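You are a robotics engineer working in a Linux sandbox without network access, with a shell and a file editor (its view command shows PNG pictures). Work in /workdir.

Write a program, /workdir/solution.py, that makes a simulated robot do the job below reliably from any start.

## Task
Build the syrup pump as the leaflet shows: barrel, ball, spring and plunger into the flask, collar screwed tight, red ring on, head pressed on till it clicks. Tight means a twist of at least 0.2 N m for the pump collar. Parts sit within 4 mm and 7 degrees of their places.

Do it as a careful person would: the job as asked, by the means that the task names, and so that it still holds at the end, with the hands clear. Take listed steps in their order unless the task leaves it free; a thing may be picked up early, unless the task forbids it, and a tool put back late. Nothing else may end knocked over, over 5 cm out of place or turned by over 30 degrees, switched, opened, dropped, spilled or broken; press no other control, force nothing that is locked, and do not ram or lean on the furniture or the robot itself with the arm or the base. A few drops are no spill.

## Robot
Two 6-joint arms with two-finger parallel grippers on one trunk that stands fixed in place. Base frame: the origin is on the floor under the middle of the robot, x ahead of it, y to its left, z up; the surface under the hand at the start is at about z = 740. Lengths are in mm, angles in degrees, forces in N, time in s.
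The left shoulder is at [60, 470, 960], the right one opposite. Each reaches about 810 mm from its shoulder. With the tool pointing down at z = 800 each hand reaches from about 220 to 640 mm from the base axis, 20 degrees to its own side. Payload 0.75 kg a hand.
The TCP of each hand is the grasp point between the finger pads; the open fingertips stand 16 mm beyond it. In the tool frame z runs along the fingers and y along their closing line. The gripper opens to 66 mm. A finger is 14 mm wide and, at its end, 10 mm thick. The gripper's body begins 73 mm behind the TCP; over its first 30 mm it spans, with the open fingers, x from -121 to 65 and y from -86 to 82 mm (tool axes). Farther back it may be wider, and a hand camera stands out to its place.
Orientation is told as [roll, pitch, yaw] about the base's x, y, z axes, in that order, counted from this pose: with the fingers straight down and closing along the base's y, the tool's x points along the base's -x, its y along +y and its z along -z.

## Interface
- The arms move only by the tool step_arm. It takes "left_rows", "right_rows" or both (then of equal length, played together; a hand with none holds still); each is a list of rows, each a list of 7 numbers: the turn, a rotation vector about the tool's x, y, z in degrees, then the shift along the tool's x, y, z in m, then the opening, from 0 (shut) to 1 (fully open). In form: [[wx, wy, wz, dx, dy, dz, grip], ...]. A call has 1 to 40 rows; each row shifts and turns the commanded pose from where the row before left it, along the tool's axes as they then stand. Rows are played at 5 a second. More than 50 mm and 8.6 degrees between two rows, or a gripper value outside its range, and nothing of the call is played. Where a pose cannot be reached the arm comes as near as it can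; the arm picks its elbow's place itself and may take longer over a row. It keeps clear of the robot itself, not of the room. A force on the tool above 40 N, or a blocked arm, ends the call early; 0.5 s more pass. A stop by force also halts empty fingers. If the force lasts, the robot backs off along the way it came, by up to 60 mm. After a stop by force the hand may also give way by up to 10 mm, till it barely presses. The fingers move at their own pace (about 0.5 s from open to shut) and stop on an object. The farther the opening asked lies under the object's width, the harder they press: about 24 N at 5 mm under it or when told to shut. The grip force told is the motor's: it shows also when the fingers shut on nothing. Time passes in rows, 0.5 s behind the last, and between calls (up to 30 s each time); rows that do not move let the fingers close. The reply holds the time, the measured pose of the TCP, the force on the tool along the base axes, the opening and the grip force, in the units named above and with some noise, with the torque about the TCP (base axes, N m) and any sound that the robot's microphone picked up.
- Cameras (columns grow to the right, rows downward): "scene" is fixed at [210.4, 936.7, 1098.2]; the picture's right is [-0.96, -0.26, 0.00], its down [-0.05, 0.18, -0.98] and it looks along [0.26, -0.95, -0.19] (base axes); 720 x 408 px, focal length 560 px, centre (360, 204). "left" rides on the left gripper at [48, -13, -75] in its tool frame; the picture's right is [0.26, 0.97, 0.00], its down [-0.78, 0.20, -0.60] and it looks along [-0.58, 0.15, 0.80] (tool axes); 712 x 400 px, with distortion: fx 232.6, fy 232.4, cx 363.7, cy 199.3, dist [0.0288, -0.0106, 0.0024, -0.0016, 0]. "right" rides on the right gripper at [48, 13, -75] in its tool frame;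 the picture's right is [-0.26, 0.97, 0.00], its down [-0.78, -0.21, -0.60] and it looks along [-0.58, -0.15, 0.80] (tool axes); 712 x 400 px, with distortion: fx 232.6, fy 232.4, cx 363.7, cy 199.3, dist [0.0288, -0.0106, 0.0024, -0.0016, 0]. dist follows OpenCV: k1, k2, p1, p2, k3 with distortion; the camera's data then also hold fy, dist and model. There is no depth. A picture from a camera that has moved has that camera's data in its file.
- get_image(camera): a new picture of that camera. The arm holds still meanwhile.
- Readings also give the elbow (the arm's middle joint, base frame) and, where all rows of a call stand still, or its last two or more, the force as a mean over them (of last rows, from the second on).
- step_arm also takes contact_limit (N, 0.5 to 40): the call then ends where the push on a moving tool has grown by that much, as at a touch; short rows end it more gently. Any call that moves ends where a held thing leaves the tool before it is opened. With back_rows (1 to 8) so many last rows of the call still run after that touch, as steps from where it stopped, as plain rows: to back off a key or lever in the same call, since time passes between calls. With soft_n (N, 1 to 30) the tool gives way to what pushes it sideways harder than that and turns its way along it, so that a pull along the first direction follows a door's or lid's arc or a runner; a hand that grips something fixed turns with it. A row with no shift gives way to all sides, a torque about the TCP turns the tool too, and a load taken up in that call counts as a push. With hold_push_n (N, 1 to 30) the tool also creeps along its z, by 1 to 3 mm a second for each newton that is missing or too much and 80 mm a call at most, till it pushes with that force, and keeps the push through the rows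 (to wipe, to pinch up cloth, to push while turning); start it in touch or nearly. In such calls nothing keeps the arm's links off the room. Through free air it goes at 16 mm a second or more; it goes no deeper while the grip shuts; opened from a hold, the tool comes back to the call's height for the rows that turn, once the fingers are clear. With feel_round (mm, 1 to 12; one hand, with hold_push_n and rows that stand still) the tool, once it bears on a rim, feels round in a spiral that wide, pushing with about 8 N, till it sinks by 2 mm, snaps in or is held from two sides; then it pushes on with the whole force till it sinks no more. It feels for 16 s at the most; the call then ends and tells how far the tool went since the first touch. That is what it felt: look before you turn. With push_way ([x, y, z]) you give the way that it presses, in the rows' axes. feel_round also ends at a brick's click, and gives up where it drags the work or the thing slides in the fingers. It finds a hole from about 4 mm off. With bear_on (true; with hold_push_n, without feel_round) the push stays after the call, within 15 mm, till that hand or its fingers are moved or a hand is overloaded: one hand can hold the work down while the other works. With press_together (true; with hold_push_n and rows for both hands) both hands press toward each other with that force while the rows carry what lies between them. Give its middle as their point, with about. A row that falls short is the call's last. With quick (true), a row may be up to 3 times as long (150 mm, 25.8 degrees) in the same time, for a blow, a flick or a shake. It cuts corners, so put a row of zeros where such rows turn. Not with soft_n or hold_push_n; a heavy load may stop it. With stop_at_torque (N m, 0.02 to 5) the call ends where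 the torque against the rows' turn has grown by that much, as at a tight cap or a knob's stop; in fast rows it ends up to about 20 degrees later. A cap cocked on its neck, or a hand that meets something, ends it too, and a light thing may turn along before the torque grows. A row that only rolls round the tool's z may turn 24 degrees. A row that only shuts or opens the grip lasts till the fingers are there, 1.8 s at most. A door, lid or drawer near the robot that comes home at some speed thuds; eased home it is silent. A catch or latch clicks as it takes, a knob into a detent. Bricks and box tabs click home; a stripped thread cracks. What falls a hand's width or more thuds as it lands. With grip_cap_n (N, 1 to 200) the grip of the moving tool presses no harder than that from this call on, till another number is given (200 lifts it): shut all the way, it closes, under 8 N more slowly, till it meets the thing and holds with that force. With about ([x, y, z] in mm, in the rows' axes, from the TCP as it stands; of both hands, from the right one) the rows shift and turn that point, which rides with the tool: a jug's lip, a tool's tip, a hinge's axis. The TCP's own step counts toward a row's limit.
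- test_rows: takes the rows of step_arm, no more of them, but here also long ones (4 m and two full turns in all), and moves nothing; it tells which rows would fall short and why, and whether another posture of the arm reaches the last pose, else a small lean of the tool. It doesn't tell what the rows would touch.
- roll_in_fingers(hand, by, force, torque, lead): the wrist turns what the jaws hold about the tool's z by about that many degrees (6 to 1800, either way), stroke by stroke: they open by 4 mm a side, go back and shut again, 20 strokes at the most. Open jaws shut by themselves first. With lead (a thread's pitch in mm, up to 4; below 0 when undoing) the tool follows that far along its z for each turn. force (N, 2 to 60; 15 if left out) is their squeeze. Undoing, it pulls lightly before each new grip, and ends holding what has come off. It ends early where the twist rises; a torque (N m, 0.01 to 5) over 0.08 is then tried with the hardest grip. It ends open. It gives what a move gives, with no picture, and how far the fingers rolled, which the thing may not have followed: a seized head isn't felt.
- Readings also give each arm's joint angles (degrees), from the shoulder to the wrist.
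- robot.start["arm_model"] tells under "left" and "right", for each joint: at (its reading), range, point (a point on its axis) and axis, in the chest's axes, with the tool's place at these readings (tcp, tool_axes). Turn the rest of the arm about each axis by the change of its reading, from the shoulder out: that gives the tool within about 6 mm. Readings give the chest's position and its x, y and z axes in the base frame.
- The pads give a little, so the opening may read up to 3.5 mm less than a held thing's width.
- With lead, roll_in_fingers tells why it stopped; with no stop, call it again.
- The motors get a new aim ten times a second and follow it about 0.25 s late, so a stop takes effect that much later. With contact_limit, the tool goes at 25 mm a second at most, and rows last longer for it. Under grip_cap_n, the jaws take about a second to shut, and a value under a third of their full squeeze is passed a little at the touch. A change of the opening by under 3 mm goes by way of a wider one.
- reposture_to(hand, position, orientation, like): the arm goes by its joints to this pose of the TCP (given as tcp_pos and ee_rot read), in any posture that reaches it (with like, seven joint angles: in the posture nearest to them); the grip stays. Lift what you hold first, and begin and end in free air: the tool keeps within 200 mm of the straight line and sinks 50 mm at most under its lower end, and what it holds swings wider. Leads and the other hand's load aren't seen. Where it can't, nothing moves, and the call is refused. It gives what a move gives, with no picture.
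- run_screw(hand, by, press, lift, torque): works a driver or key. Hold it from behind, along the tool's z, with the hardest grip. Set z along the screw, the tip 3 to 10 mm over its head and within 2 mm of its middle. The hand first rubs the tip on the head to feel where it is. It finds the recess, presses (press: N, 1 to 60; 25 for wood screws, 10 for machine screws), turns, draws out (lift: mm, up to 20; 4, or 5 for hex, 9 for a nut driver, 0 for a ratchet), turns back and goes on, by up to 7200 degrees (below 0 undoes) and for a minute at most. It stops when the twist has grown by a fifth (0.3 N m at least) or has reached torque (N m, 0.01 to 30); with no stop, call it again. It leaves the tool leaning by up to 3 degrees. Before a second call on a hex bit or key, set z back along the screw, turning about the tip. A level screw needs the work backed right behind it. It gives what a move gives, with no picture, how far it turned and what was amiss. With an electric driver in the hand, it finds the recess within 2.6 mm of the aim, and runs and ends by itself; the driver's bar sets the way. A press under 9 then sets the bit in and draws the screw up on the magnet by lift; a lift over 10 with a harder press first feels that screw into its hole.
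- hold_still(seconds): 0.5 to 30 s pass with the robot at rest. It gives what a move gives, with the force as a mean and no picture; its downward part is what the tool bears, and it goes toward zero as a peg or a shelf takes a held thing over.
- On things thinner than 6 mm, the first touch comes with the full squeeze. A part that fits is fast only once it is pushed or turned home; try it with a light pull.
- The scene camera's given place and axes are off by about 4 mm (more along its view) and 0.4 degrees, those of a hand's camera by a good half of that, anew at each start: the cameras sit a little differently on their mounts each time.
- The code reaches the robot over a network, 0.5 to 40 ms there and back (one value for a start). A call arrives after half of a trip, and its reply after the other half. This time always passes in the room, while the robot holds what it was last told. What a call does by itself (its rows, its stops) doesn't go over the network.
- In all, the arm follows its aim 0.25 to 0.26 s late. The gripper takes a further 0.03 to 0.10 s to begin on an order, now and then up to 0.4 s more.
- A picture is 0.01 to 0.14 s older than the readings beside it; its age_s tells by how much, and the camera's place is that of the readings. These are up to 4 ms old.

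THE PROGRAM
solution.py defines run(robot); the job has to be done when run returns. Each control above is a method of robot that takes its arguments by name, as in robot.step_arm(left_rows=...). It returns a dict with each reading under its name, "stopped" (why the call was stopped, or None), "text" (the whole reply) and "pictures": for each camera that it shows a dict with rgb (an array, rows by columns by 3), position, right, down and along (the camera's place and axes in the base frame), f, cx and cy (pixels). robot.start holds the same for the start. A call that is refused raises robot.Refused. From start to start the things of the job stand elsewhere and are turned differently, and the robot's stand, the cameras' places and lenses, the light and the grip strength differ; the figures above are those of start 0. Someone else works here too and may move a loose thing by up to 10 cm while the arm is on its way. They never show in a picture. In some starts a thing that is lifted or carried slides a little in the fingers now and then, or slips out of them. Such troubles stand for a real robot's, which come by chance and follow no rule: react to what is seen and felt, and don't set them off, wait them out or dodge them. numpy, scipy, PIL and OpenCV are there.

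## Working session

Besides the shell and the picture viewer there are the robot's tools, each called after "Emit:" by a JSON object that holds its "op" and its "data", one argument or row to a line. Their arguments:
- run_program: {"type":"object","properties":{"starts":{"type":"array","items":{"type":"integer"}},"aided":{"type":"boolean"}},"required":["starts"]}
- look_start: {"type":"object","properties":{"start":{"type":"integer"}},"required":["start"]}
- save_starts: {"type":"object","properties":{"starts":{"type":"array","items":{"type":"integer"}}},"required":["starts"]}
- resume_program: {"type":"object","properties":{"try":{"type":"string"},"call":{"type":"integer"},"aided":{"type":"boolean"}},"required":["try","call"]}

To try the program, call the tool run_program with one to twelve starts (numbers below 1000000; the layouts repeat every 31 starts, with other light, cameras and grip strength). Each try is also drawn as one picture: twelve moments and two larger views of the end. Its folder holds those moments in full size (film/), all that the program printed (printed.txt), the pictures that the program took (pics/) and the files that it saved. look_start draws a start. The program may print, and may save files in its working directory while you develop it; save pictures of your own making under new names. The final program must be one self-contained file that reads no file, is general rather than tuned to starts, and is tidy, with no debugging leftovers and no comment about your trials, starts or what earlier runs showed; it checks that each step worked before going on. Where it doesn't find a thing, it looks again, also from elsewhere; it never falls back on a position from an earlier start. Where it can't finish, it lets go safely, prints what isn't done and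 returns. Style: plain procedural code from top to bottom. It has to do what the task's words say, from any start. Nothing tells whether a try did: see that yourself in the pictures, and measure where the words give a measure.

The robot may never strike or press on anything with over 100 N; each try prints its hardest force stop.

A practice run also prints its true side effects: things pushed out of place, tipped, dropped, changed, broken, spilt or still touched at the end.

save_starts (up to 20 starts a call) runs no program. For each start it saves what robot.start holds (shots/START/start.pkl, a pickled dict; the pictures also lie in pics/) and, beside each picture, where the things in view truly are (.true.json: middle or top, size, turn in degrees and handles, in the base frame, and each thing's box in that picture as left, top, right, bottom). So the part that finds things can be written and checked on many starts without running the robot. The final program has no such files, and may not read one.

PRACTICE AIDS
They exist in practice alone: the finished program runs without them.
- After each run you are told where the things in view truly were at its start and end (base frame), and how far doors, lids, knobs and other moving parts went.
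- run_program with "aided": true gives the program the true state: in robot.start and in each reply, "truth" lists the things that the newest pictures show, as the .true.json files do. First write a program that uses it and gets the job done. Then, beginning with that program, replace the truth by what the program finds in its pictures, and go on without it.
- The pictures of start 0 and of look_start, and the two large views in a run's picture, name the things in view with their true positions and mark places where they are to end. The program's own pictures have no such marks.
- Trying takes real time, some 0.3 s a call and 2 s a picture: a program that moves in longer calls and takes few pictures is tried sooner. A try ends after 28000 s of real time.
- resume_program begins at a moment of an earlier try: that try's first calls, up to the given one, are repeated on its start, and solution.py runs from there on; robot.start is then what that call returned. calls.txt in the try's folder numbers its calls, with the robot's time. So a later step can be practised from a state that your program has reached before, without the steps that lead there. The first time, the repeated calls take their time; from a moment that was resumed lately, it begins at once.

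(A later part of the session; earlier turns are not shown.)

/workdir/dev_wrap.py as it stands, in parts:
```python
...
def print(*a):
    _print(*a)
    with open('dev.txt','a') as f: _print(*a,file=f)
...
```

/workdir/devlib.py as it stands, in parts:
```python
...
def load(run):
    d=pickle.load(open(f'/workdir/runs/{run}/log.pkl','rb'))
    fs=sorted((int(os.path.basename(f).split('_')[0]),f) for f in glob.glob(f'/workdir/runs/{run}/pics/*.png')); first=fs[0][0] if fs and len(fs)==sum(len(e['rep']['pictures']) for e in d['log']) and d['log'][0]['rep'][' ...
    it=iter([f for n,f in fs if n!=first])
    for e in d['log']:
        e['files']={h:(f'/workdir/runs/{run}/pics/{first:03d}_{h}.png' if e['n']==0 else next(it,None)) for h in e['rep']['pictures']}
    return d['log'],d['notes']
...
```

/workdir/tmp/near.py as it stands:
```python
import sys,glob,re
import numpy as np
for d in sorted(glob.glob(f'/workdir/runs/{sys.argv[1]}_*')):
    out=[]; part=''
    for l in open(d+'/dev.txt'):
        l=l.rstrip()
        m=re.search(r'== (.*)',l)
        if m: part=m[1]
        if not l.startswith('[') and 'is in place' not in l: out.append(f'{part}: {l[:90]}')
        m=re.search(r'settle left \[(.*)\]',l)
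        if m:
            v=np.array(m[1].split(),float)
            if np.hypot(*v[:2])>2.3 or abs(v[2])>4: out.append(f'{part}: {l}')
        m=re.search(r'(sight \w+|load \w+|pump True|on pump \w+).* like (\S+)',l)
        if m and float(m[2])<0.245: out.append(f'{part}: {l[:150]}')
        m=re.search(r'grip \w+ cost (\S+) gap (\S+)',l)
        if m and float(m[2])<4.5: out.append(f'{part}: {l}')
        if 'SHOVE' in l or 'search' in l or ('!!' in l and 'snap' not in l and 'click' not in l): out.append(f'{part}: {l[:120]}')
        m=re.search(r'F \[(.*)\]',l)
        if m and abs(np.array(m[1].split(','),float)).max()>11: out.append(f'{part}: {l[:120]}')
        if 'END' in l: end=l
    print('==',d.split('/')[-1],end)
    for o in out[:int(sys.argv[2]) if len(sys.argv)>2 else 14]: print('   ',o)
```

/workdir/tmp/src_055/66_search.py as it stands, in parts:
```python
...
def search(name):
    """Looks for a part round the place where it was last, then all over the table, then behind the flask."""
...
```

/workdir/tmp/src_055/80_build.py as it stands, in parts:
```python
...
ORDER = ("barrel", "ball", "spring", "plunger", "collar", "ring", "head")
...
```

Emit:
{"op": "run_program", "data": {
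  "starts": [257,258,259,260,261,262,263,264,265,266,267,268],
  "aided": true
}}

```text
start 257: the program ran to its end; ended at 1061 s after 766 calls; force stops 0; side effects: none; picture: runs/055_start257/film.png
truly, at the start (base frame, mm): syrup flask middle [417.0, 118.0, 815.0], turned 75.0 degrees; pump barrel middle [551.0, -226.0, 760.0], turned 71.0 degrees; valve ball middle [303.0, -323.0, 746.0], turned 121.0 degrees; pump spring middle [409.0, -238.0, 763.0], turned -94.0 degrees; pump plunger middle [580.0, -180.0, 785.0], turned -90.0 degrees; portion ring middle [409.0, 28.0, 746.0], turned 157.0 degrees; pump collar middle [526.0, -102.0, 758.0], turned -80.0 degrees; pump head middle [708.0, -239.0, 754.0], turned 109.0 degrees; pump parts board middle [475.0, -185.0, 766.0], turned -90.0 degrees
truly, at the end (base frame, mm): syrup flask middle [417.0, 118.0, 815.0], turned 74.0 degrees; pump plunger middle [418.0, 118.0, 906.0], turned -175.0 degrees; portion ring middle [417.0, 118.0, 903.0], turned 145.0 degrees; pump collar middle [417.0, 118.0, 886.0], turned -14.0 degrees; pump head middle [437.0, 112.0, 944.0], turned 74.0 degrees
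the barrel is in place
the ball is in place
the spring is in place
the plunger is in place
the collar is in place
the ring is not where it was
the ring is in place
the head is in place

start 258: the program ran to its end; ended at 776 s after 581 calls; force stops 0; side effects: none; picture: runs/055_start258/film.png
truly, at the start (base frame, mm): syrup flask middle [373.0, 272.0, 815.0], turned -18.0 degrees; pump barrel middle [430.0, -15.0, 760.0], turned 78.0 degrees; valve ball middle [366.0, -56.0, 754.0], turned 39.0 degrees; pump spring middle [247.0, -148.0, 747.0], turned 96.0 degrees; pump plunger middle [533.0, -30.0, 785.0], turned -87.0 degrees; portion ring middle [497.0, 270.0, 746.0], turned -132.0 degrees; pump collar middle [374.0, -185.0, 756.0], turned -56.0 degrees; pump head middle [537.0, 83.0, 762.0], turned 37.0 degrees; pump parts board middle [429.0, -40.0, 766.0], turned -87.0 degrees
truly, at the end (base frame, mm): syrup flask middle [370.0, 272.0, 815.0], turned -23.0 degrees; pump plunger middle [370.0, 272.0, 906.0], turned -154.0 degrees; portion ring middle [370.0, 272.0, 903.0], turned -137.0 degrees; pump collar middle [370.0, 272.0, 886.0], turned -159.0 degrees; pump head middle [363.0, 253.0, 945.0], turned -23.0 degrees
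the barrel is in place
the ball is in place
the spring is in place
the plunger is in place
the collar is in place
the ring is in place
the head is in place

start 259: the program ran to its end; ended at 868 s after 619 calls; force stops 0; side effects: none; picture: runs/055_start259/film.png
truly, at the start (base frame, mm): syrup flask middle [506.0, 152.0, 815.0], turned -11.0 degrees; pump barrel middle [481.0, 36.0, 754.0], turned -178.0 degrees; valve ball middle [271.0, -186.0, 754.0], turned -90.0 degrees; pump spring middle [338.0, -72.0, 763.0], turned 108.0 degrees; pump plunger middle [530.0, -130.0, 785.0], turned -90.0 degrees; portion ring middle [397.0, 120.0, 746.0], turned 60.0 degrees; pump collar middle [444.0, -32.0, 758.0], turned 25.0 degrees; pump head middle [630.0, -178.0, 754.0], turned 154.0 degrees; pump parts board middle [425.0, -135.0, 766.0], turned -90.0 degrees; pump leaflet middle [706.0, 174.0, 873.0], turned -89.0 degrees
truly, at the end (base frame, mm): syrup flask middle [506.0, 152.0, 815.0], turned -11.0 degrees; pump plunger middle [506.0, 152.0, 906.0], turned 98.0 degrees; portion ring middle [505.0, 153.0, 903.0], turned 154.0 degrees; pump collar middle [506.0, 152.0, 886.0], turned 40.0 degrees; pump head middle [502.0, 132.0, 944.0], turned -11.0 degrees; scrap tray middle [485.0, 710.0, 755.0], turned -90.0 degrees
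the barrel is in place
the ball is in place
the spring is in place
the plunger is in place
the collar is in place
the ring is in place
the head is in place

start 260: the program ran to its end; ended at 749 s after 549 calls; force stops 0; side effects: none; picture: runs/055_start260/film.png
truly, at the start (base frame, mm): syrup flask middle [495.0, 290.0, 815.0], turned -40.0 degrees; pump barrel middle [339.0, -79.0, 760.0], turned 80.0 degrees; valve ball middle [450.0, -65.0, 754.0], turned -36.0 degrees; pump spring middle [322.0, -134.0, 763.0], turned 176.0 degrees; pump plunger middle [513.0, -31.0, 785.0], turned -90.0 degrees; portion ring middle [352.0, 285.0, 746.0], turned -25.0 degrees; pump collar middle [449.0, -183.0, 755.0], turned 90.0 degrees; pump head middle [371.0, 20.0, 762.0], turned 59.0 degrees; pump parts board middle [408.0, -36.0, 766.0], turned -90.0 degrees; pump leaflet middle [693.0, 256.0, 873.0], turned -93.0 degrees
truly, at the end (base frame, mm): syrup flask middle [494.0, 290.0, 815.0], turned -41.0 degrees; portion ring middle [494.0, 290.0, 903.0], turned -7.0 degrees; pump collar middle [494.0, 290.0, 886.0], turned -47.0 degrees; pump head middle [483.0, 273.0, 945.0], turned -41.0 degrees
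the barrel is in place
the ball is in place
the spring is in place
the plunger is in place
the collar is in place
the ring is in place
the head is in place

start 261: the program ran to its end; ended at 793 s after 604 calls; force stops 0; side effects: none; picture: runs/055_start261/film.png
truly, at the start (base frame, mm): syrup flask middle [351.0, 191.0, 815.0], turned 98.0 degrees; pump barrel middle [508.0, 83.0, 752.0], turned -135.0 degrees; valve ball middle [381.0, -123.0, 754.0], turned -62.0 degrees; pump spring middle [459.0, -25.0, 763.0], turned -12.0 degrees; pump plunger middle [480.0, -80.0, 785.0], turned -90.0 degrees; portion ring middle [436.0, 138.0, 746.0], turned -73.0 degrees; pump collar middle [325.0, -171.0, 758.0], turned 26.0 degrees; pump head middle [551.0, -228.0, 754.0], turned 113.0 degrees; pump parts board middle [375.0, -85.0, 766.0], turned -90.0 degrees; pump leaflet middle [660.0, 180.0, 873.0], turned -90.0 degrees
truly, at the end (base frame, mm): syrup flask middle [351.0, 191.0, 815.0], turned 98.0 degrees; pump plunger middle [350.0, 192.0, 906.0], turned -165.0 degrees; portion ring middle [350.0, 192.0, 903.0], turned -123.0 degrees; pump collar middle [351.0, 191.0, 886.0], turned 54.0 degrees; pump head middle [370.0, 193.0, 945.0], turned 95.0 degrees
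the barrel is in place
the ball is in place
the spring is in place
the plunger is in place
the collar is in place
the ring is in place
the head is in place

start 262: the program ran to its end; ended at 836 s after 615 calls; force stops 0; side effects: none; picture: runs/055_start262/film.png
truly, at the start (base frame, mm): syrup flask middle [421.0, 276.0, 815.0], turned -176.0 degrees; pump barrel middle [644.0, -171.0, 752.0], turned -13.0 degrees; valve ball middle [294.0, -133.0, 754.0], turned 21.0 degrees; pump spring middle [318.0, -186.0, 747.0], turned 180.0 degrees; pump plunger middle [530.0, -30.0, 785.0], turned -90.0 degrees; portion ring middle [384.0, 63.0, 754.0], turned -105.0 degrees; pump collar middle [518.0, 172.0, 750.0], turned -16.0 degrees; pump head middle [520.0, -201.0, 754.0], turned 27.0 degrees; pump parts board middle [425.0, -35.0, 766.0], turned -90.0 degrees; pump leaflet middle [703.0, 244.0, 873.0], turned -91.0 degrees
truly, at the end (base frame, mm): syrup flask middle [420.0, 276.0, 815.0], turned -178.0 degrees; portion ring middle [420.0, 276.0, 903.0], turned -82.0 degrees; pump collar middle [420.0, 276.0, 886.0], turned -13.0 degrees; pump head middle [418.0, 296.0, 945.0], turned -179.0 degrees
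the barrel is in place
the ball is in place
the spring is in place
the plunger is in place
the collar is in place
the ring is in place
the head is in place

start 263: the program ran to its end; ended at 792 s after 605 calls; force stops 0; side effects: none; picture: runs/055_start263/film.png
truly, at the start (base frame, mm): syrup flask middle [381.0, 230.0, 815.0], turned 87.0 degrees; pump barrel middle [535.0, 44.0, 760.0], turned -137.0 degrees; valve ball middle [396.0, 53.0, 754.0], turned 51.0 degrees; pump spring middle [349.0, -133.0, 763.0], turned -109.0 degrees; pump plunger middle [530.0, -30.0, 785.0], turned -90.0 degrees; portion ring middle [477.0, 172.0, 746.0], turned -158.0 degrees; pump collar middle [482.0, -137.0, 758.0], turned -16.0 degrees; pump head middle [619.0, -50.0, 754.0], turned -108.0 degrees; pump parts board middle [425.0, -35.0, 766.0], turned -90.0 degrees; pump leaflet middle [714.0, 248.0, 873.0], turned -91.0 degrees
truly, at the end (base frame, mm): syrup flask middle [380.0, 230.0, 815.0], turned 86.0 degrees; pump plunger middle [380.0, 231.0, 906.0], turned -10.0 degrees; portion ring middle [380.0, 230.0, 903.0], turned 157.0 degrees; pump collar middle [380.0, 230.0, 886.0], turned 6.0 degrees; pump head middle [401.0, 229.0, 944.0], turned 86.0 degrees
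the barrel is in place
the ball is in place
the spring is in place
the plunger is in place
the collar is in place
the ring is in place
the head is in place

start 264: the program ran to its end; ended at 870 s after 654 calls; force stops 0; side effects: none; picture: runs/055_start264/film.png
truly, at the start (base frame, mm): syrup flask middle [403.0, 142.0, 815.0], turned -151.0 degrees; pump barrel middle [559.0, -286.0, 752.0], turned 150.0 degrees; valve ball middle [359.0, -107.0, 754.0], turned -61.0 degrees; pump spring middle [414.0, -177.0, 763.0], turned 38.0 degrees; pump plunger middle [480.0, -180.0, 785.0], turned -90.0 degrees; portion ring middle [301.0, -68.0, 754.0], turned 51.0 degrees; pump collar middle [311.0, -180.0, 758.0], turned -34.0 degrees; pump head middle [471.0, -7.0, 754.0], turned 82.0 degrees; pump parts board middle [375.0, -185.0, 766.0], turned -90.0 degrees; pump leaflet middle [668.0, 75.0, 873.0], turned -90.0 degrees
truly, at the end (base frame, mm): syrup flask middle [400.0, 142.0, 815.0], turned -155.0 degrees; pump plunger middle [399.0, 143.0, 906.0], turned 47.0 degrees; portion ring middle [400.0, 142.0, 903.0], turned 100.0 degrees; pump collar middle [400.0, 142.0, 886.0], turned -52.0 degrees; pump head middle [391.0, 161.0, 945.0], turned -155.0 degrees; pump parts board middle [375.0, -185.0, 766.0], turned -90.0 degrees
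the barrel is in place
the ball is in place
the spring is in place
the plunger is in place
the collar is in place
the ring is in place
the head is in place

start 265: the program ran to its end; ended at 794 s after 600 calls; force stops 0; side effects: none; picture: runs/055_start265/film.png
truly, at the start (base frame, mm): syrup flask middle [434.0, 287.0, 815.0], turned -47.0 degrees; pump barrel middle [442.0, -216.0, 752.0], turned -104.0 degrees; valve ball middle [282.0, -33.0, 754.0], turned -117.0 degrees; pump spring middle [323.0, -192.0, 747.0], turned -11.0 degrees; pump plunger middle [530.0, -30.0, 785.0], turned -90.0 degrees; portion ring middle [362.0, 175.0, 746.0], turned -132.0 degrees; pump collar middle [553.0, 252.0, 750.0], turned -155.0 degrees; pump head middle [467.0, -37.0, 762.0], turned -36.0 degrees; pump parts board middle [425.0, -35.0, 766.0], turned -90.0 degrees
truly, at the end (base frame, mm): syrup flask middle [433.0, 287.0, 815.0], turned -48.0 degrees; pump plunger middle [433.0, 287.0, 906.0], turned -136.0 degrees; portion ring middle [433.0, 287.0, 903.0], turned -76.0 degrees; pump collar middle [433.0, 287.0, 886.0], turned -142.0 degrees; pump head middle [419.0, 273.0, 945.0], turned -48.0 degrees
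the barrel has shifted in the fingers
the barrel is in place
the ball is in place
the spring is in place
the plunger is in place
the collar is in place
the ring is in place
the head is in place

start 266: the program ran to its end; ended at 855 s after 627 calls; force stops 0; side effects: none; picture: runs/055_start266/film.png
truly, at the start (base frame, mm): syrup flask middle [466.0, 270.0, 815.0], turned 148.0 degrees; pump barrel middle [481.0, 24.0, 760.0], turned -5.0 degrees; valve ball middle [524.0, -197.0, 754.0], turned -38.0 degrees; pump spring middle [373.0, -131.0, 763.0], turned -50.0 degrees; pump plunger middle [530.0, -80.0, 785.0], turned -90.0 degrees; portion ring middle [454.0, 168.0, 746.0], turned -2.0 degrees; pump collar middle [472.0, -99.0, 758.0], turned -99.0 degrees; pump head middle [472.0, -281.0, 754.0], turned 107.0 degrees; pump parts board middle [425.0, -85.0, 766.0], turned -90.0 degrees
truly, at the end (base frame, mm): syrup flask middle [466.0, 271.0, 815.0], turned 148.0 degrees; pump plunger middle [465.0, 271.0, 906.0], turned -109.0 degrees; portion ring middle [465.0, 271.0, 903.0], turned 28.0 degrees; pump collar middle [466.0, 271.0, 886.0], turned -49.0 degrees; pump head middle [476.0, 287.0, 945.0], turned 148.0 degrees
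the barrel is in place
the ball is in place
the spring is in place
the plunger is in place
the collar is not where it was
the collar is in place
the ring is in place
the head is in place

start 267: the program ran to its end; ended at 1023 s after 721 calls; force stops 0; side effects: none; picture: runs/055_start267/film.png
truly, at the start (base frame, mm): syrup flask middle [404.0, 99.0, 815.0], turned 3.0 degrees; pump barrel middle [477.0, -53.0, 760.0], turned 70.0 degrees; valve ball middle [370.0, -193.0, 754.0], turned 81.0 degrees; pump spring middle [305.0, -353.0, 755.0], turned 38.0 degrees; pump plunger middle [480.0, -180.0, 785.0], turned -90.0 degrees; portion ring middle [307.0, 91.0, 746.0], turned -116.0 degrees; pump collar middle [307.0, -6.0, 750.0], turned 99.0 degrees; pump head middle [367.0, -259.0, 762.0], turned 94.0 degrees; pump parts board middle [375.0, -185.0, 766.0], turned -90.0 degrees; pump leaflet middle [661.0, 54.0, 873.0], turned -91.0 degrees
truly, at the end (base frame, mm): syrup flask middle [403.0, 99.0, 815.0], turned 3.0 degrees; pump plunger middle [403.0, 99.0, 906.0], turned 106.0 degrees; portion ring middle [403.0, 99.0, 903.0], turned -24.0 degrees; pump collar middle [403.0, 99.0, 886.0], turned -14.0 degrees; pump head middle [403.0, 79.0, 944.0], turned 1.0 degrees; pump parts board middle [375.0, -185.0, 766.0], turned -90.0 degrees
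the barrel is in place
the ball is in place
the spring is in place
the plunger is in place
the collar is not where it was
the collar is in place
the ring is in place
the head is in place

start 268: the program ran to its end; ended at 909 s after 657 calls; force stops 0; side effects: none; picture: runs/055_start268/film.png
truly, at the start (base frame, mm): syrup flask middle [357.0, 158.0, 815.0], turned -34.0 degrees; pump barrel middle [477.0, -185.0, 760.0], turned 16.0 degrees; valve ball middle [458.0, -308.0, 746.0], turned 66.0 degrees; pump spring middle [302.0, -264.0, 763.0], turned 122.0 degrees; pump plunger middle [530.0, -130.0, 785.0], turned -90.0 degrees; portion ring middle [455.0, 92.0, 746.0], turned -49.0 degrees; pump collar middle [623.0, -123.0, 750.0], turned 83.0 degrees; pump head middle [515.0, -52.0, 762.0], turned -121.0 degrees; pump parts board middle [425.0, -135.0, 766.0], turned -90.0 degrees
truly, at the end (base frame, mm): syrup flask middle [356.0, 158.0, 815.0], turned -34.0 degrees; pump plunger middle [356.0, 158.0, 906.0], turned 29.0 degrees; portion ring middle [355.0, 159.0, 903.0], turned -78.0 degrees; pump collar middle [356.0, 158.0, 886.0], turned 164.0 degrees; pump head middle [344.0, 142.0, 944.0], turned -35.0 degrees; scrap tray middle [485.0, 710.0, 755.0], turned -90.0 degrees
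the barrel is in place
the ball is in place
the spring is in place
the plunger is in place
the collar is in place
the ring is in place
the head is in place
```

```bash
cd /workdir; python3 tmp/near.py 055 8; cat > tmp/endcheck.py <<'EOF'
import sys,glob,pickle,numpy as np
for d in sorted(glob.glob(f'/workdir/runs/{sys.argv[1]}_*')):
    tw=[l.split()[4] for l in open(d+'/dev.txt') if 'stroke twist' in l]
    print(d[-8:],[round(float(t),2) for t in tw],[l.split('pressed')[1].strip() for l in open(d+'/dev.txt') if 'pressed' in l])
EOF
python3 tmp/endcheck.py 055;python3 tmp/endcheck.py 052
```

```text
== 055_start257 [766 1061s] END cpu 152
    add ball: [208 310s] load ball like 0.21 d [-0.09  0.45 -0.  ] lean 0.0>0.0 y -0.0 w 10.1 <err [ 1.9 -1.6 -0.1] tilt 0/6>
    add ring: the ring is not where it was
    add ring: [585 787s] search ring
    add ring: [633 856s] load ring like 0.19 d [ 0.37  0.1  -0.64] lean -24.7>-25.0 y -0.2 w 20.3 <err [ 1.  -1.1  1. ] tilt 1/0>
== 055_start258 [581 776s] END cpu 111
    add barrel: [109 170s] load barrel like 0.24 d [-0.36  0.35  1.71] lean 103.6>102.0 y -0.1 w 22.1 <err [ 3.7 -5.8  2.8] tilt 2/1>
    add spring: [160 236s] sight spring moved [ 1.95  0.14 -0.01] ax [-0.99 -0.17  0.  ] like 0.24
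    add ring: [495 663s] load ring like 0.22 d [ 0.31 -0.09 -0.56] lean 0.5>0.1 y -0.5 w 20.3 <err [2.9 1.5 0.8] tilt 0/1>
== 055_start259 [619 868s] END cpu 118
    add barrel: [107 166s] load barrel like 0.19 d [0.47 0.3  2.97] lean 102.7>97.6 y -0.5 w 22.0 <err [12.8  4.8  3.4] tilt 5/1>
== 055_start260 [549 749s] END cpu 101
    add barrel: [106 167s] load barrel like 0.20 d [-0.78  0.15  4.05] lean 100.0>99.9 y 0.2 w 22.2 <err [ 4.5 -8.2  1.9] tilt 0/1>
    add plunger: [227 317s] load plunger like 0.23 d [-0.35 -0.06 -0.56] lean -29.2>-27.0 y -0.1 w 8.5 <err [ 3.2 -3.   0.5] tilt 2/1>
    add ring: [465 635s] load ring like 0.20 d [ 0.37 -0.03 -0.79] lean 0.4>0.1 y -0.1 w 20.9 <err [ 3.1 -2.3  0.4] tilt 1/0>
== 055_start261 [604 793s] END cpu 105
    add ring: [477 612s] load ring like 0.24 d [ 0.12 -0.06 -0.67] lean 8.8>5.4 y -0.6 w 20.3 <err [0.2 7.  0.8] tilt 4/4>
== 055_start262 [615 836s] END cpu 119
    add plunger: [276 402s] load plunger like 0.22 d [-0.33  0.13  0.36] lean -29.1>-28.8 y 0.2 w 8.3 <err [ 1.9  2.3 -0.7] tilt 0/1>
    add ring: [503 680s] load ring like 0.21 d [ 0.21 -0.08 -0.3 ] lean 0.6>-0.1 y -0.4 w 20.8 <err [ 0.4  3.  -0.5] tilt 1/0>
== 055_start263 [605 792s] END cpu 103
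== 055_start264 [654 870s] END cpu 121
    add spring: [199 294s] settle left [-2.12 -2.48 -5.73]
== 055_start265 [600 794s] END cpu 109
    add barrel: the barrel has shifted in the fingers
    add ball: [181 266s] load ball like 0.24 d [0.26 0.3  0.  ] lean -0.0>-0.0 y 0.0 w 10.5 <err [ 6.7 -2.4 -2.1] tilt 0/13>
    add ring: [510 681s] load ring like 0.20 d [ 0.45 -0.08 -0.53] lean 0.1>-0.4 y -0.1 w 20.6 <err [ 4.9 -2.2  0.9] tilt 1/0>
== 055_start266 [627 855s] END cpu 124
    add ball: [182 264s] load ball like 0.22 d [-0.3   0.03  0.  ] lean 0.0>0.0 y -0.0 w 9.9 <err [-3.2  4.2 -4.2] tilt 0/17>
    add collar: the collar is not where it was
    add collar: [286 387s] search collar
    add ring: [515 680s] load ring like 0.16 d [ 0.33 -0.09 -0.58] lean -0.0>-0.6 y 0.3 w 20.9 <err [-4.8  4.8 -1.9] tilt 1/0>
== 055_start267 [721 1023s] END cpu 143
    add collar: the collar is not where it was
    add collar: [357 508s] search collar
    add ring: [605 835s] load ring like 0.18 d [ 0.27  0.03 -0.45] lean 4.9>2.2 y -0.9 w 20.7 <err [ 0.8 -0.6 -1. ] tilt 3/5>
== 055_start268 [657 909s] END cpu 133
    add ring: [570 784s] load ring like 0.20 d [ 0.63 -0.08 -1.38] lean 5.7>-0.3 y -0.2 w 20.9 <err [-1.3  2.4  0.4] tilt 6/5>
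start257 [0.04, 0.03, 0.63] ['True [-1.5, 1.3, 13.9]']
start258 [0.03, 0.07, 0.51] ['True [3.0, -2.1, 12.9]']
start259 [0.04, 0.04, 0.4] ['True [-1.7, 1.6, 10.2]']
start260 [0.04, 0.02, 0.51] ['True [0.3, 0.3, 13.3]']
start261 [0.02, 0.05, 0.39] ['True [2.9, -2.7, 15.3]']
start262 [0.08, 0.02, 0.42] ['True [-2.4, 1.2, 10.1]']
start263 [0.05, 0.06, 0.37] ['True [0.1, -0.9, 13.6]']
start264 [0.04, 0.03, 0.61] ['True [-0.2, -0.3, 15.1]']
start265 [0.04, 0.04, 0.44] ['True [2.6, -1.0, 14.4]']
start266 [0.05, 0.05, 0.39] ['True [-0.1, -0.6, 13.7]']
start267 [0.04, 0.04, 0.37] ['True [0.0, 0.1, 14.8]']
start268 [0.08, 0.05, 0.43] ['True [1.0, -0.1, 12.3]']
start245 [0.07, 0.04, 0.55] ['True [1.0, -0.5, 13.4]']
start246 [0.03, 0.06, 0.49] ['True [0.1, 0.2, 13.9]']
start247 [0.05, 0.04, 0.42] ['True [3.0, -2.2, 13.0]']
start248 [0.04, 0.06, 0.44] ['True [8.7, -4.2, 11.8]']
start249 [0.04, 0.06, 0.35] ['True [-1.8, 2.0, 13.9]']
start250 [0.04, 0.08, 0.49] ['True [0.0, 0.0, 16.6]']
start251 [0.03, 0.06, 0.42] ['True [2.8, -1.7, 15.4]']
start252 [] []
start253 [0.04, 0.04, 0.47] ['True [3.1, -2.2, 13.6]']
start254 [0.04, 0.04, 0.49] ['True [-5.0, 2.6, 8.5]']
start255 [0.06, 0.05, 0.37] ['True [3.9, -2.0, 16.6]']
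start256 [0.05, 0.04, 0.44] ['True [0.6, 0.1, 12.8]']
```

```bash
cd /workdir; cat > tmp/t2.py <<'EOF'
from devlib import *
import re,ast
for run in sorted(os.path.basename(r) for r in glob.glob('/workdir/runs/05[25]_*')+glob.glob('/workdir/runs/04[678]_*')):
    D=pickle.load(open(f'/workdir/runs/{run}/log.pkl','rb')); txt=open(f'/workdir/runs/{run}/dev.txt').read()
    found=ast.literal_eval(re.search(r'found (\{.*\})',txt)[1])
    first={}; jumps=[]; last={}
    for e in D['log']:
        for t in e['rep'].get('truth') or []:
            k=t['name'].split()[-1]; first.setdefault(k,np.array(t['centre']))
    bad=[(k,found.get(k),first[k].tolist()) for k in ORDER+('flask',) if k in first and (k not in found or np.linalg.norm(first[k]-found[k])>(35 if k=='head' else 18))]
    notw=re.findall(r'the (\w+) is not where it was',txt)
    out=[]
    for k in notw:
        m=re.search(r'\[(\d+) \d+s\] search '+k,txt); n=int(m[1]); tr=[(e['n'],t['centre']) for e in D['log'] if e['n']<=n+22 for t in e['rep'].get('truth') or [] if t['name'].endswith(k)]
        out.append((k,tr[0][1],tr[-1][1]))
    if bad or out: print(run,'BAD FIRST',bad,'lost',out)
EOF
./py tmp/t2.py
```

```text
046_start211 BAD FIRST [] lost [('collar', [498.0, -136.0, 758.0], [550.0, -116.0, 758.0])]
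046_start213 BAD FIRST [('spring', [209.0, -78.0, 748.0], [256.0, -269.0, 747.0])] lost [('barrel', [538.0, 106.0, 752.0], [367.0, 241.0, 824.0])]
046_start215 BAD FIRST [] lost [('ring', [303.0, -151.0, 755.0], [400.0, -22.0, 754.0])]
046_start220 BAD FIRST [] lost [('head', [612.0, 1.0, 762.0], [518.0, -11.0, 782.0])]
046_start222 BAD FIRST [] lost [('collar', [471.0, -170.0, 758.0], [429.0, -15.0, 758.0])]
047_start213 BAD FIRST [('spring', [209.0, -82.0, 748.0], [256.0, -269.0, 747.0])] lost [('spring', [256.0, -269.0, 747.0], [256.0, -269.0, 747.0]), ('spring', [256.0, -269.0, 747.0], [256.0, -269.0, 747.0])]
047_start227 BAD FIRST [] lost [('spring', [247.0, -148.0, 747.0], [247.0, -148.0, 747.0])]
047_start229 BAD FIRST [] lost [('collar', [449.0, -183.0, 755.0], [309.0, 5.0, 758.0])]
047_start232 BAD FIRST [] lost [('head', [619.0, -51.0, 754.0], [657.0, -141.0, 754.0])]
052_start248 BAD FIRST [] lost [('collar', [443.0, -111.0, 758.0], [427.0, 13.0, 758.0])]
052_start250 BAD FIRST [] lost [('head', [327.0, 144.0, 754.0], [306.0, 199.0, 754.0])]
052_start256 BAD FIRST [] lost [('collar', [362.0, -208.0, 750.0], [371.0, 18.0, 758.0])]
055_start257 BAD FIRST [] lost [('ring', [409.0, -238.0, 763.0], [483.0, -14.0, 746.0])]
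055_start266 BAD FIRST [] lost [('collar', [472.0, -99.0, 758.0], [416.0, -83.0, 758.0])]
055_start267 BAD FIRST [] lost [('collar', [307.0, -6.0, 750.0], [245.0, 0.0, 750.0])]
```

Emit:
{"op": "run_program", "data": {
  "starts": [269,270,271,272,273,274,275,276,277,278,279,280],
  "aided": true
}}

```text
start 269: the program ran to its end; ended at 971 s after 673 calls; force stops 0; side effects: none; picture: runs/056_start269/film.png
truly, at the start (base frame, mm): syrup flask middle [375.0, 120.0, 815.0], turned 96.0 degrees; pump barrel middle [342.0, -365.0, 760.0], turned -52.0 degrees; valve ball middle [314.0, -201.0, 754.0], turned 140.0 degrees; pump spring middle [377.0, -297.0, 763.0], turned -51.0 degrees; pump plunger middle [516.0, -243.0, 785.0], turned -91.0 degrees; portion ring middle [371.0, -43.0, 746.0], turned 165.0 degrees; pump collar middle [667.0, -314.0, 750.0], turned -145.0 degrees; pump head middle [453.0, -2.0, 754.0], turned -75.0 degrees; pump parts board middle [411.0, -245.0, 766.0], turned -91.0 degrees; pump leaflet middle [690.0, 141.0, 873.0], turned -91.0 degrees
truly, at the end (base frame, mm): syrup flask middle [373.0, 120.0, 815.0], turned 93.0 degrees; pump plunger middle [372.0, 120.0, 906.0], turned 138.0 degrees; portion ring middle [372.0, 120.0, 903.0], turned -175.0 degrees; pump collar middle [373.0, 120.0, 886.0], turned -77.0 degrees; pump head middle [391.0, 120.0, 944.0], turned 93.0 degrees; scrap tray middle [485.0, 610.0, 755.0], turned -90.0 degrees; pump parts board middle [411.0, -245.0, 766.0], turned -91.0 degrees
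the barrel is in place
the ball is in place
the spring is in place
the plunger is in place
the collar is in place
the ring is in place
the head is in place

start 270: the program ran to its end; ended at 1015 s after 724 calls; force stops 0; side effects: none; picture: runs/056_start270/film.png
truly, at the start (base frame, mm): syrup flask middle [393.0, 208.0, 815.0], turned 156.0 degrees; pump barrel middle [544.0, -181.0, 760.0], turned -101.0 degrees; valve ball middle [484.0, -261.0, 754.0], turned 21.0 degrees; pump spring middle [552.0, -94.0, 763.0], turned 148.0 degrees; pump plunger middle [517.0, -126.0, 785.0], turned -93.0 degrees; portion ring middle [360.0, -6.0, 754.0], turned -157.0 degrees; pump collar middle [461.0, -308.0, 750.0], turned 6.0 degrees; pump head middle [677.0, -151.0, 754.0], turned 1.0 degrees; pump parts board middle [411.0, -126.0, 766.0], turned -93.0 degrees; pump leaflet middle [703.0, 140.0, 873.0], turned -93.0 degrees
truly, at the end (base frame, mm): syrup flask middle [391.0, 208.0, 815.0], turned 155.0 degrees; pump plunger middle [391.0, 208.0, 906.0], turned 0.0 degrees; portion ring middle [391.0, 208.0, 903.0], turned -150.0 degrees; pump collar middle [391.0, 208.0, 886.0], turned 10.0 degrees; pump head middle [400.0, 226.0, 945.0], turned 155.0 degrees; scrap tray middle [485.0, 710.0, 755.0], turned -90.0 degrees
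the barrel is in place
the ball is in place
the spring is in place
the plunger is in place
the collar is in place
the ring is in place
the head is in place

start 271: the program ran to its end; ended at 881 s after 641 calls; force stops 0; side effects: none; picture: runs/056_start271/film.png
truly, at the start (base frame, mm): syrup flask middle [381.0, 134.0, 815.0], turned 107.0 degrees; pump barrel middle [626.0, -60.0, 752.0], turned 45.0 degrees; valve ball middle [301.0, -205.0, 754.0], turned -46.0 degrees; pump spring middle [506.0, -61.0, 763.0], turned 85.0 degrees; pump plunger middle [521.0, -97.0, 785.0], turned -88.0 degrees; portion ring middle [509.0, 148.0, 746.0], turned -75.0 degrees; pump collar middle [540.0, 30.0, 758.0], turned 133.0 degrees; pump head middle [542.0, -205.0, 762.0], turned -30.0 degrees; pump parts board middle [416.0, -105.0, 766.0], turned -88.0 degrees
truly, at the end (base frame, mm): syrup flask middle [381.0, 135.0, 815.0], turned 107.0 degrees; pump plunger middle [381.0, 134.0, 906.0], turned 42.0 degrees; portion ring middle [381.0, 134.0, 903.0], turned -89.0 degrees; pump collar middle [381.0, 135.0, 886.0], turned 123.0 degrees; pump head middle [399.0, 139.0, 945.0], turned 107.0 degrees
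the barrel is in place
the ball is in place
the spring is in place
the plunger is in place
the collar is in place
the ring is in place
the head is in place

start 272: the program ran to its end; ended at 783 s after 591 calls; force stops 0; side effects: none; picture: runs/056_start272/film.png
truly, at the start (base frame, mm): syrup flask middle [350.0, 299.0, 815.0], turned 158.0 degrees; pump barrel middle [563.0, -46.0, 754.0], turned 64.0 degrees; valve ball middle [307.0, -143.0, 754.0], turned 6.0 degrees; pump spring middle [523.0, 40.0, 763.0], turned 142.0 degrees; pump plunger middle [480.0, -30.0, 785.0], turned -90.0 degrees; portion ring middle [427.0, 182.0, 746.0], turned 119.0 degrees; pump collar middle [509.0, -139.0, 758.0], turned -104.0 degrees; pump head middle [389.0, -40.0, 762.0], turned 95.0 degrees; pump parts board middle [375.0, -35.0, 766.0], turned -90.0 degrees; pump leaflet middle [604.0, 326.0, 873.0], turned -90.0 degrees
truly, at the end (base frame, mm): syrup flask middle [348.0, 298.0, 815.0], turned 155.0 degrees; pump plunger middle [348.0, 298.0, 906.0], turned -33.0 degrees; portion ring middle [347.0, 298.0, 903.0], turned 130.0 degrees; pump collar middle [348.0, 298.0, 886.0], turned 1.0 degrees; pump head middle [356.0, 316.0, 945.0], turned 156.0 degrees; pump leaflet middle [604.0, 326.0, 873.0], turned -90.0 degrees
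the barrel is in place
the ball is in place
the spring is in place
the plunger is in place
the collar is in place
the ring is in place
the head is in place

start 273: the program ran to its end; ended at 955 s after 677 calls; force stops 0; side effects: none; picture: runs/056_start273/film.png
truly, at the start (base frame, mm): syrup flask middle [555.0, 287.0, 815.0], turned -52.0 degrees; pump barrel middle [575.0, -140.0, 760.0], turned 22.0 degrees; valve ball middle [381.0, 4.0, 754.0], turned 118.0 degrees; pump spring middle [423.0, -44.0, 763.0], turned 96.0 degrees; pump plunger middle [578.0, -28.0, 785.0], turned -87.0 degrees; portion ring middle [455.0, 89.0, 754.0], turned -170.0 degrees; pump collar middle [498.0, -136.0, 758.0], turned -51.0 degrees; pump head middle [549.0, 128.0, 751.0], turned 125.0 degrees; pump parts board middle [473.0, -38.0, 766.0], turned -87.0 degrees
truly, at the end (base frame, mm): syrup flask middle [554.0, 287.0, 815.0], turned -52.0 degrees; portion ring middle [554.0, 288.0, 903.0], turned -146.0 degrees; pump collar middle [554.0, 287.0, 886.0], turned -6.0 degrees; pump head middle [538.0, 275.0, 945.0], turned -51.0 degrees
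the barrel is in place
the ball is in place
the spring is in place
the plunger is in place
the collar is in place
the ring is in place
the head is not in its place
the head is in place

start 274: the program ran to its end; ended at 951 s after 701 calls; force stops 0; side effects: none; picture: runs/056_start274/film.png
truly, at the start (base frame, mm): syrup flask middle [407.0, 158.0, 815.0], turned -160.0 degrees; pump barrel middle [453.0, -81.0, 760.0], turned 131.0 degrees; valve ball middle [258.0, -161.0, 754.0], turned -25.0 degrees; pump spring middle [319.0, -176.0, 763.0], turned 148.0 degrees; pump plunger middle [480.0, -130.0, 785.0], turned -90.0 degrees; portion ring middle [317.0, -22.0, 754.0], turned 74.0 degrees; pump collar middle [418.0, 53.0, 750.0], turned 169.0 degrees; pump head middle [392.0, -231.0, 762.0], turned 102.0 degrees; pump parts board middle [375.0, -135.0, 766.0], turned -90.0 degrees; pump leaflet middle [654.0, 197.0, 873.0], turned -92.0 degrees
truly, at the end (base frame, mm): syrup flask middle [406.0, 158.0, 815.0], turned -162.0 degrees; portion ring middle [406.0, 158.0, 903.0], turned 88.0 degrees; pump collar middle [406.0, 158.0, 886.0], turned 166.0 degrees; pump head middle [400.0, 177.0, 945.0], turned -162.0 degrees; scrap tray middle [435.0, 710.0, 755.0], turned -90.0 degrees
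the barrel is in place
the ball is in place
the spring is in place
the plunger is in place
the collar is in place
the ring is in place
the head is not where it was
the head is in place

start 275: the program ran to its end; ended at 958 s after 713 calls; force stops 0; side effects: none; picture: runs/056_start275/film.png
truly, at the start (base frame, mm): syrup flask middle [367.0, 241.0, 815.0], turned 119.0 degrees; pump barrel middle [538.0, 106.0, 752.0], turned -24.0 degrees; valve ball middle [401.0, -269.0, 754.0], turned -44.0 degrees; pump spring middle [257.0, -269.0, 747.0], turned 88.0 degrees; pump plunger middle [539.0, -151.0, 785.0], turned -89.0 degrees; portion ring middle [431.0, 104.0, 746.0], turned 106.0 degrees; pump collar middle [590.0, -143.0, 758.0], turned 40.0 degrees; pump head middle [349.0, 101.0, 754.0], turned -53.0 degrees; pump parts board middle [434.0, -158.0, 766.0], turned -89.0 degrees; pump leaflet middle [720.0, 123.0, 873.0], turned -90.0 degrees
truly, at the end (base frame, mm): syrup flask middle [293.0, 243.0, 815.0], turned 124.0 degrees; pump plunger middle [293.0, 243.0, 906.0], turned 155.0 degrees; portion ring middle [294.0, 243.0, 903.0], turned 106.0 degrees; pump collar middle [293.0, 243.0, 886.0], turned 80.0 degrees; pump head middle [310.0, 253.0, 945.0], turned 123.0 degrees; scrap tray middle [485.0, 710.0, 755.0], turned -90.0 degrees
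the flask was not where it had been
the barrel has shifted in the fingers
the barrel is in place
the ball is in place
the spring is in place
the plunger is in place
the collar is in place
the ring is in place
the head is in place

start 276: the program ran to its end; ended at 837 s after 620 calls; force stops 0; side effects: none; picture: runs/056_start276/film.png
truly, at the start (base frame, mm): syrup flask middle [347.0, 151.0, 815.0], turned -157.0 degrees; pump barrel middle [383.0, -204.0, 760.0], turned 144.0 degrees; valve ball middle [335.0, -107.0, 754.0], turned -100.0 degrees; pump spring middle [486.0, -175.0, 763.0], turned -39.0 degrees; pump plunger middle [480.0, -130.0, 785.0], turned -90.0 degrees; portion ring middle [360.0, 35.0, 746.0], turned -18.0 degrees; pump collar middle [485.0, 115.0, 750.0], turned 116.0 degrees; pump head middle [402.0, -40.0, 762.0], turned 28.0 degrees; pump parts board middle [375.0, -135.0, 766.0], turned -90.0 degrees; pump leaflet middle [663.0, 197.0, 873.0], turned -92.0 degrees
truly, at the end (base frame, mm): syrup flask middle [345.0, 152.0, 815.0], turned -160.0 degrees; pump plunger middle [344.0, 152.0, 906.0], turned 118.0 degrees; portion ring middle [345.0, 152.0, 903.0], turned -1.0 degrees; pump collar middle [345.0, 152.0, 886.0], turned 114.0 degrees; pump head middle [337.0, 170.0, 945.0], turned -159.0 degrees; scrap tray middle [435.0, 710.0, 755.0], turned -90.0 degrees
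the barrel is in place
the ball is in place
the spring is in place
the plunger is in place
the collar is in place
the ring is in place
the head is in place

start 277: the program ran to its end; ended at 829 s after 619 calls; force stops 0; side effects: none; picture: runs/056_start277/film.png
truly, at the start (base frame, mm): syrup flask middle [407.0, 275.0, 815.0], turned -26.0 degrees; pump barrel middle [570.0, 25.0, 760.0], turned -70.0 degrees; valve ball middle [622.0, -158.0, 754.0], turned -101.0 degrees; pump spring middle [303.0, -151.0, 755.0], turned -145.0 degrees; pump plunger middle [587.0, -87.0, 785.0], turned -89.0 degrees; portion ring middle [444.0, 27.0, 754.0], turned 81.0 degrees; pump collar middle [566.0, -193.0, 758.0], turned 137.0 degrees; pump head middle [441.0, 124.0, 754.0], turned -102.0 degrees; pump parts board middle [482.0, -93.0, 766.0], turned -89.0 degrees
truly, at the end (base frame, mm): syrup flask middle [406.0, 275.0, 815.0], turned -27.0 degrees; pump plunger middle [405.0, 276.0, 906.0], turned 14.0 degrees; portion ring middle [405.0, 276.0, 903.0], turned 104.0 degrees; pump collar middle [406.0, 275.0, 886.0], turned 171.0 degrees; pump head middle [395.0, 259.0, 944.0], turned -27.0 degrees
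the barrel is in place
the ball is in place
the spring is in place
the plunger is in place
the collar is in place
the ring is in place
the head is in place

start 278: the program ran to its end; ended at 926 s after 676 calls; force stops 0; side effects: none; picture: runs/056_start278/film.png
truly, at the start (base frame, mm): syrup flask middle [513.0, 213.0, 815.0], turned 180.0 degrees; pump barrel middle [485.0, 114.0, 752.0], turned 108.0 degrees; valve ball middle [495.0, -84.0, 754.0], turned 9.0 degrees; pump spring middle [465.0, -185.0, 763.0], turned -40.0 degrees; pump plunger middle [630.0, -80.0, 785.0], turned -90.0 degrees; portion ring middle [592.0, 223.0, 746.0], turned -125.0 degrees; pump collar middle [514.0, -9.0, 758.0], turned 108.0 degrees; pump head middle [491.0, -266.0, 754.0], turned 86.0 degrees; pump parts board middle [525.0, -85.0, 766.0], turned -90.0 degrees
truly, at the end (base frame, mm): syrup flask middle [513.0, 213.0, 815.0], turned 179.0 degrees; portion ring middle [512.0, 213.0, 903.0], turned 62.0 degrees; pump collar middle [513.0, 213.0, 886.0], turned 105.0 degrees; pump head middle [512.0, 232.0, 945.0], turned 179.0 degrees
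the barrel is in place
the ball is in place
the spring is in place
the plunger is in place
the collar is in place
something is in the way of the left hand
the ring is in place
the head is in place

start 279: the program ran to its end; ended at 918 s after 664 calls; force stops 0; side effects: none; picture: runs/056_start279/film.png
truly, at the start (base frame, mm): syrup flask middle [575.0, 216.0, 815.0], turned -19.0 degrees; pump barrel middle [454.0, 215.0, 752.0], turned 60.0 degrees; valve ball middle [343.0, 29.0, 754.0], turned -52.0 degrees; pump spring middle [406.0, -182.0, 755.0], turned -76.0 degrees; pump plunger middle [570.0, -10.0, 785.0], turned -88.0 degrees; portion ring middle [386.0, 94.0, 754.0], turned 46.0 degrees; pump collar middle [443.0, -111.0, 758.0], turned -59.0 degrees; pump head middle [573.0, -118.0, 762.0], turned -59.0 degrees; pump parts board middle [466.0, -19.0, 766.0], turned -88.0 degrees; pump leaflet middle [762.0, 223.0, 873.0], turned -88.0 degrees
truly, at the end (base frame, mm): syrup flask middle [575.0, 216.0, 815.0], turned -19.0 degrees; pump plunger middle [575.0, 217.0, 906.0], turned -136.0 degrees; portion ring middle [575.0, 217.0, 903.0], turned 83.0 degrees; pump collar middle [575.0, 216.0, 886.0], turned -24.0 degrees; pump head middle [569.0, 198.0, 945.0], turned -16.0 degrees
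the barrel is in place
the ball is in place
the right arm was stopped: stopped in row 5 (right hand): the held thing left the tool; the commanded pose is now the measured one
the spring has slipped out of the fingers
the spring is in place
the plunger is in place
the collar is in place
the ring is in place
the head is in place

start 280: the program ran to its end; ended at 906 s after 683 calls; force stops 0; side effects: none; picture: runs/056_start280/film.png
truly, at the start (base frame, mm): syrup flask middle [428.0, 176.0, 815.0], turned -158.0 degrees; pump barrel middle [396.0, -93.0, 760.0], turned 36.0 degrees; valve ball middle [488.0, -104.0, 754.0], turned 58.0 degrees; pump spring middle [429.0, -281.0, 763.0], turned -130.0 degrees; pump plunger middle [480.0, -180.0, 785.0], turned -90.0 degrees; portion ring middle [276.0, 30.0, 746.0], turned 60.0 degrees; pump collar middle [493.0, 62.0, 750.0], turned -86.0 degrees; pump head middle [549.0, -232.0, 762.0], turned 96.0 degrees; pump parts board middle [375.0, -185.0, 766.0], turned -90.0 degrees; pump leaflet middle [657.0, 126.0, 873.0], turned -88.0 degrees
truly, at the end (base frame, mm): syrup flask middle [428.0, 176.0, 815.0], turned -159.0 degrees; portion ring middle [428.0, 177.0, 903.0], turned 50.0 degrees; pump collar middle [428.0, 176.0, 886.0], turned -86.0 degrees; pump head middle [420.0, 196.0, 944.0], turned -159.0 degrees; scrap tray middle [435.0, 660.0, 755.0], turned -90.0 degrees; pump parts board middle [375.0, -185.0, 766.0], turned -90.0 degrees
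the barrel is in place
the ball is in place
the spring is in place
the plunger is in place
the collar is in place
the ring is in place
the head is in place
```

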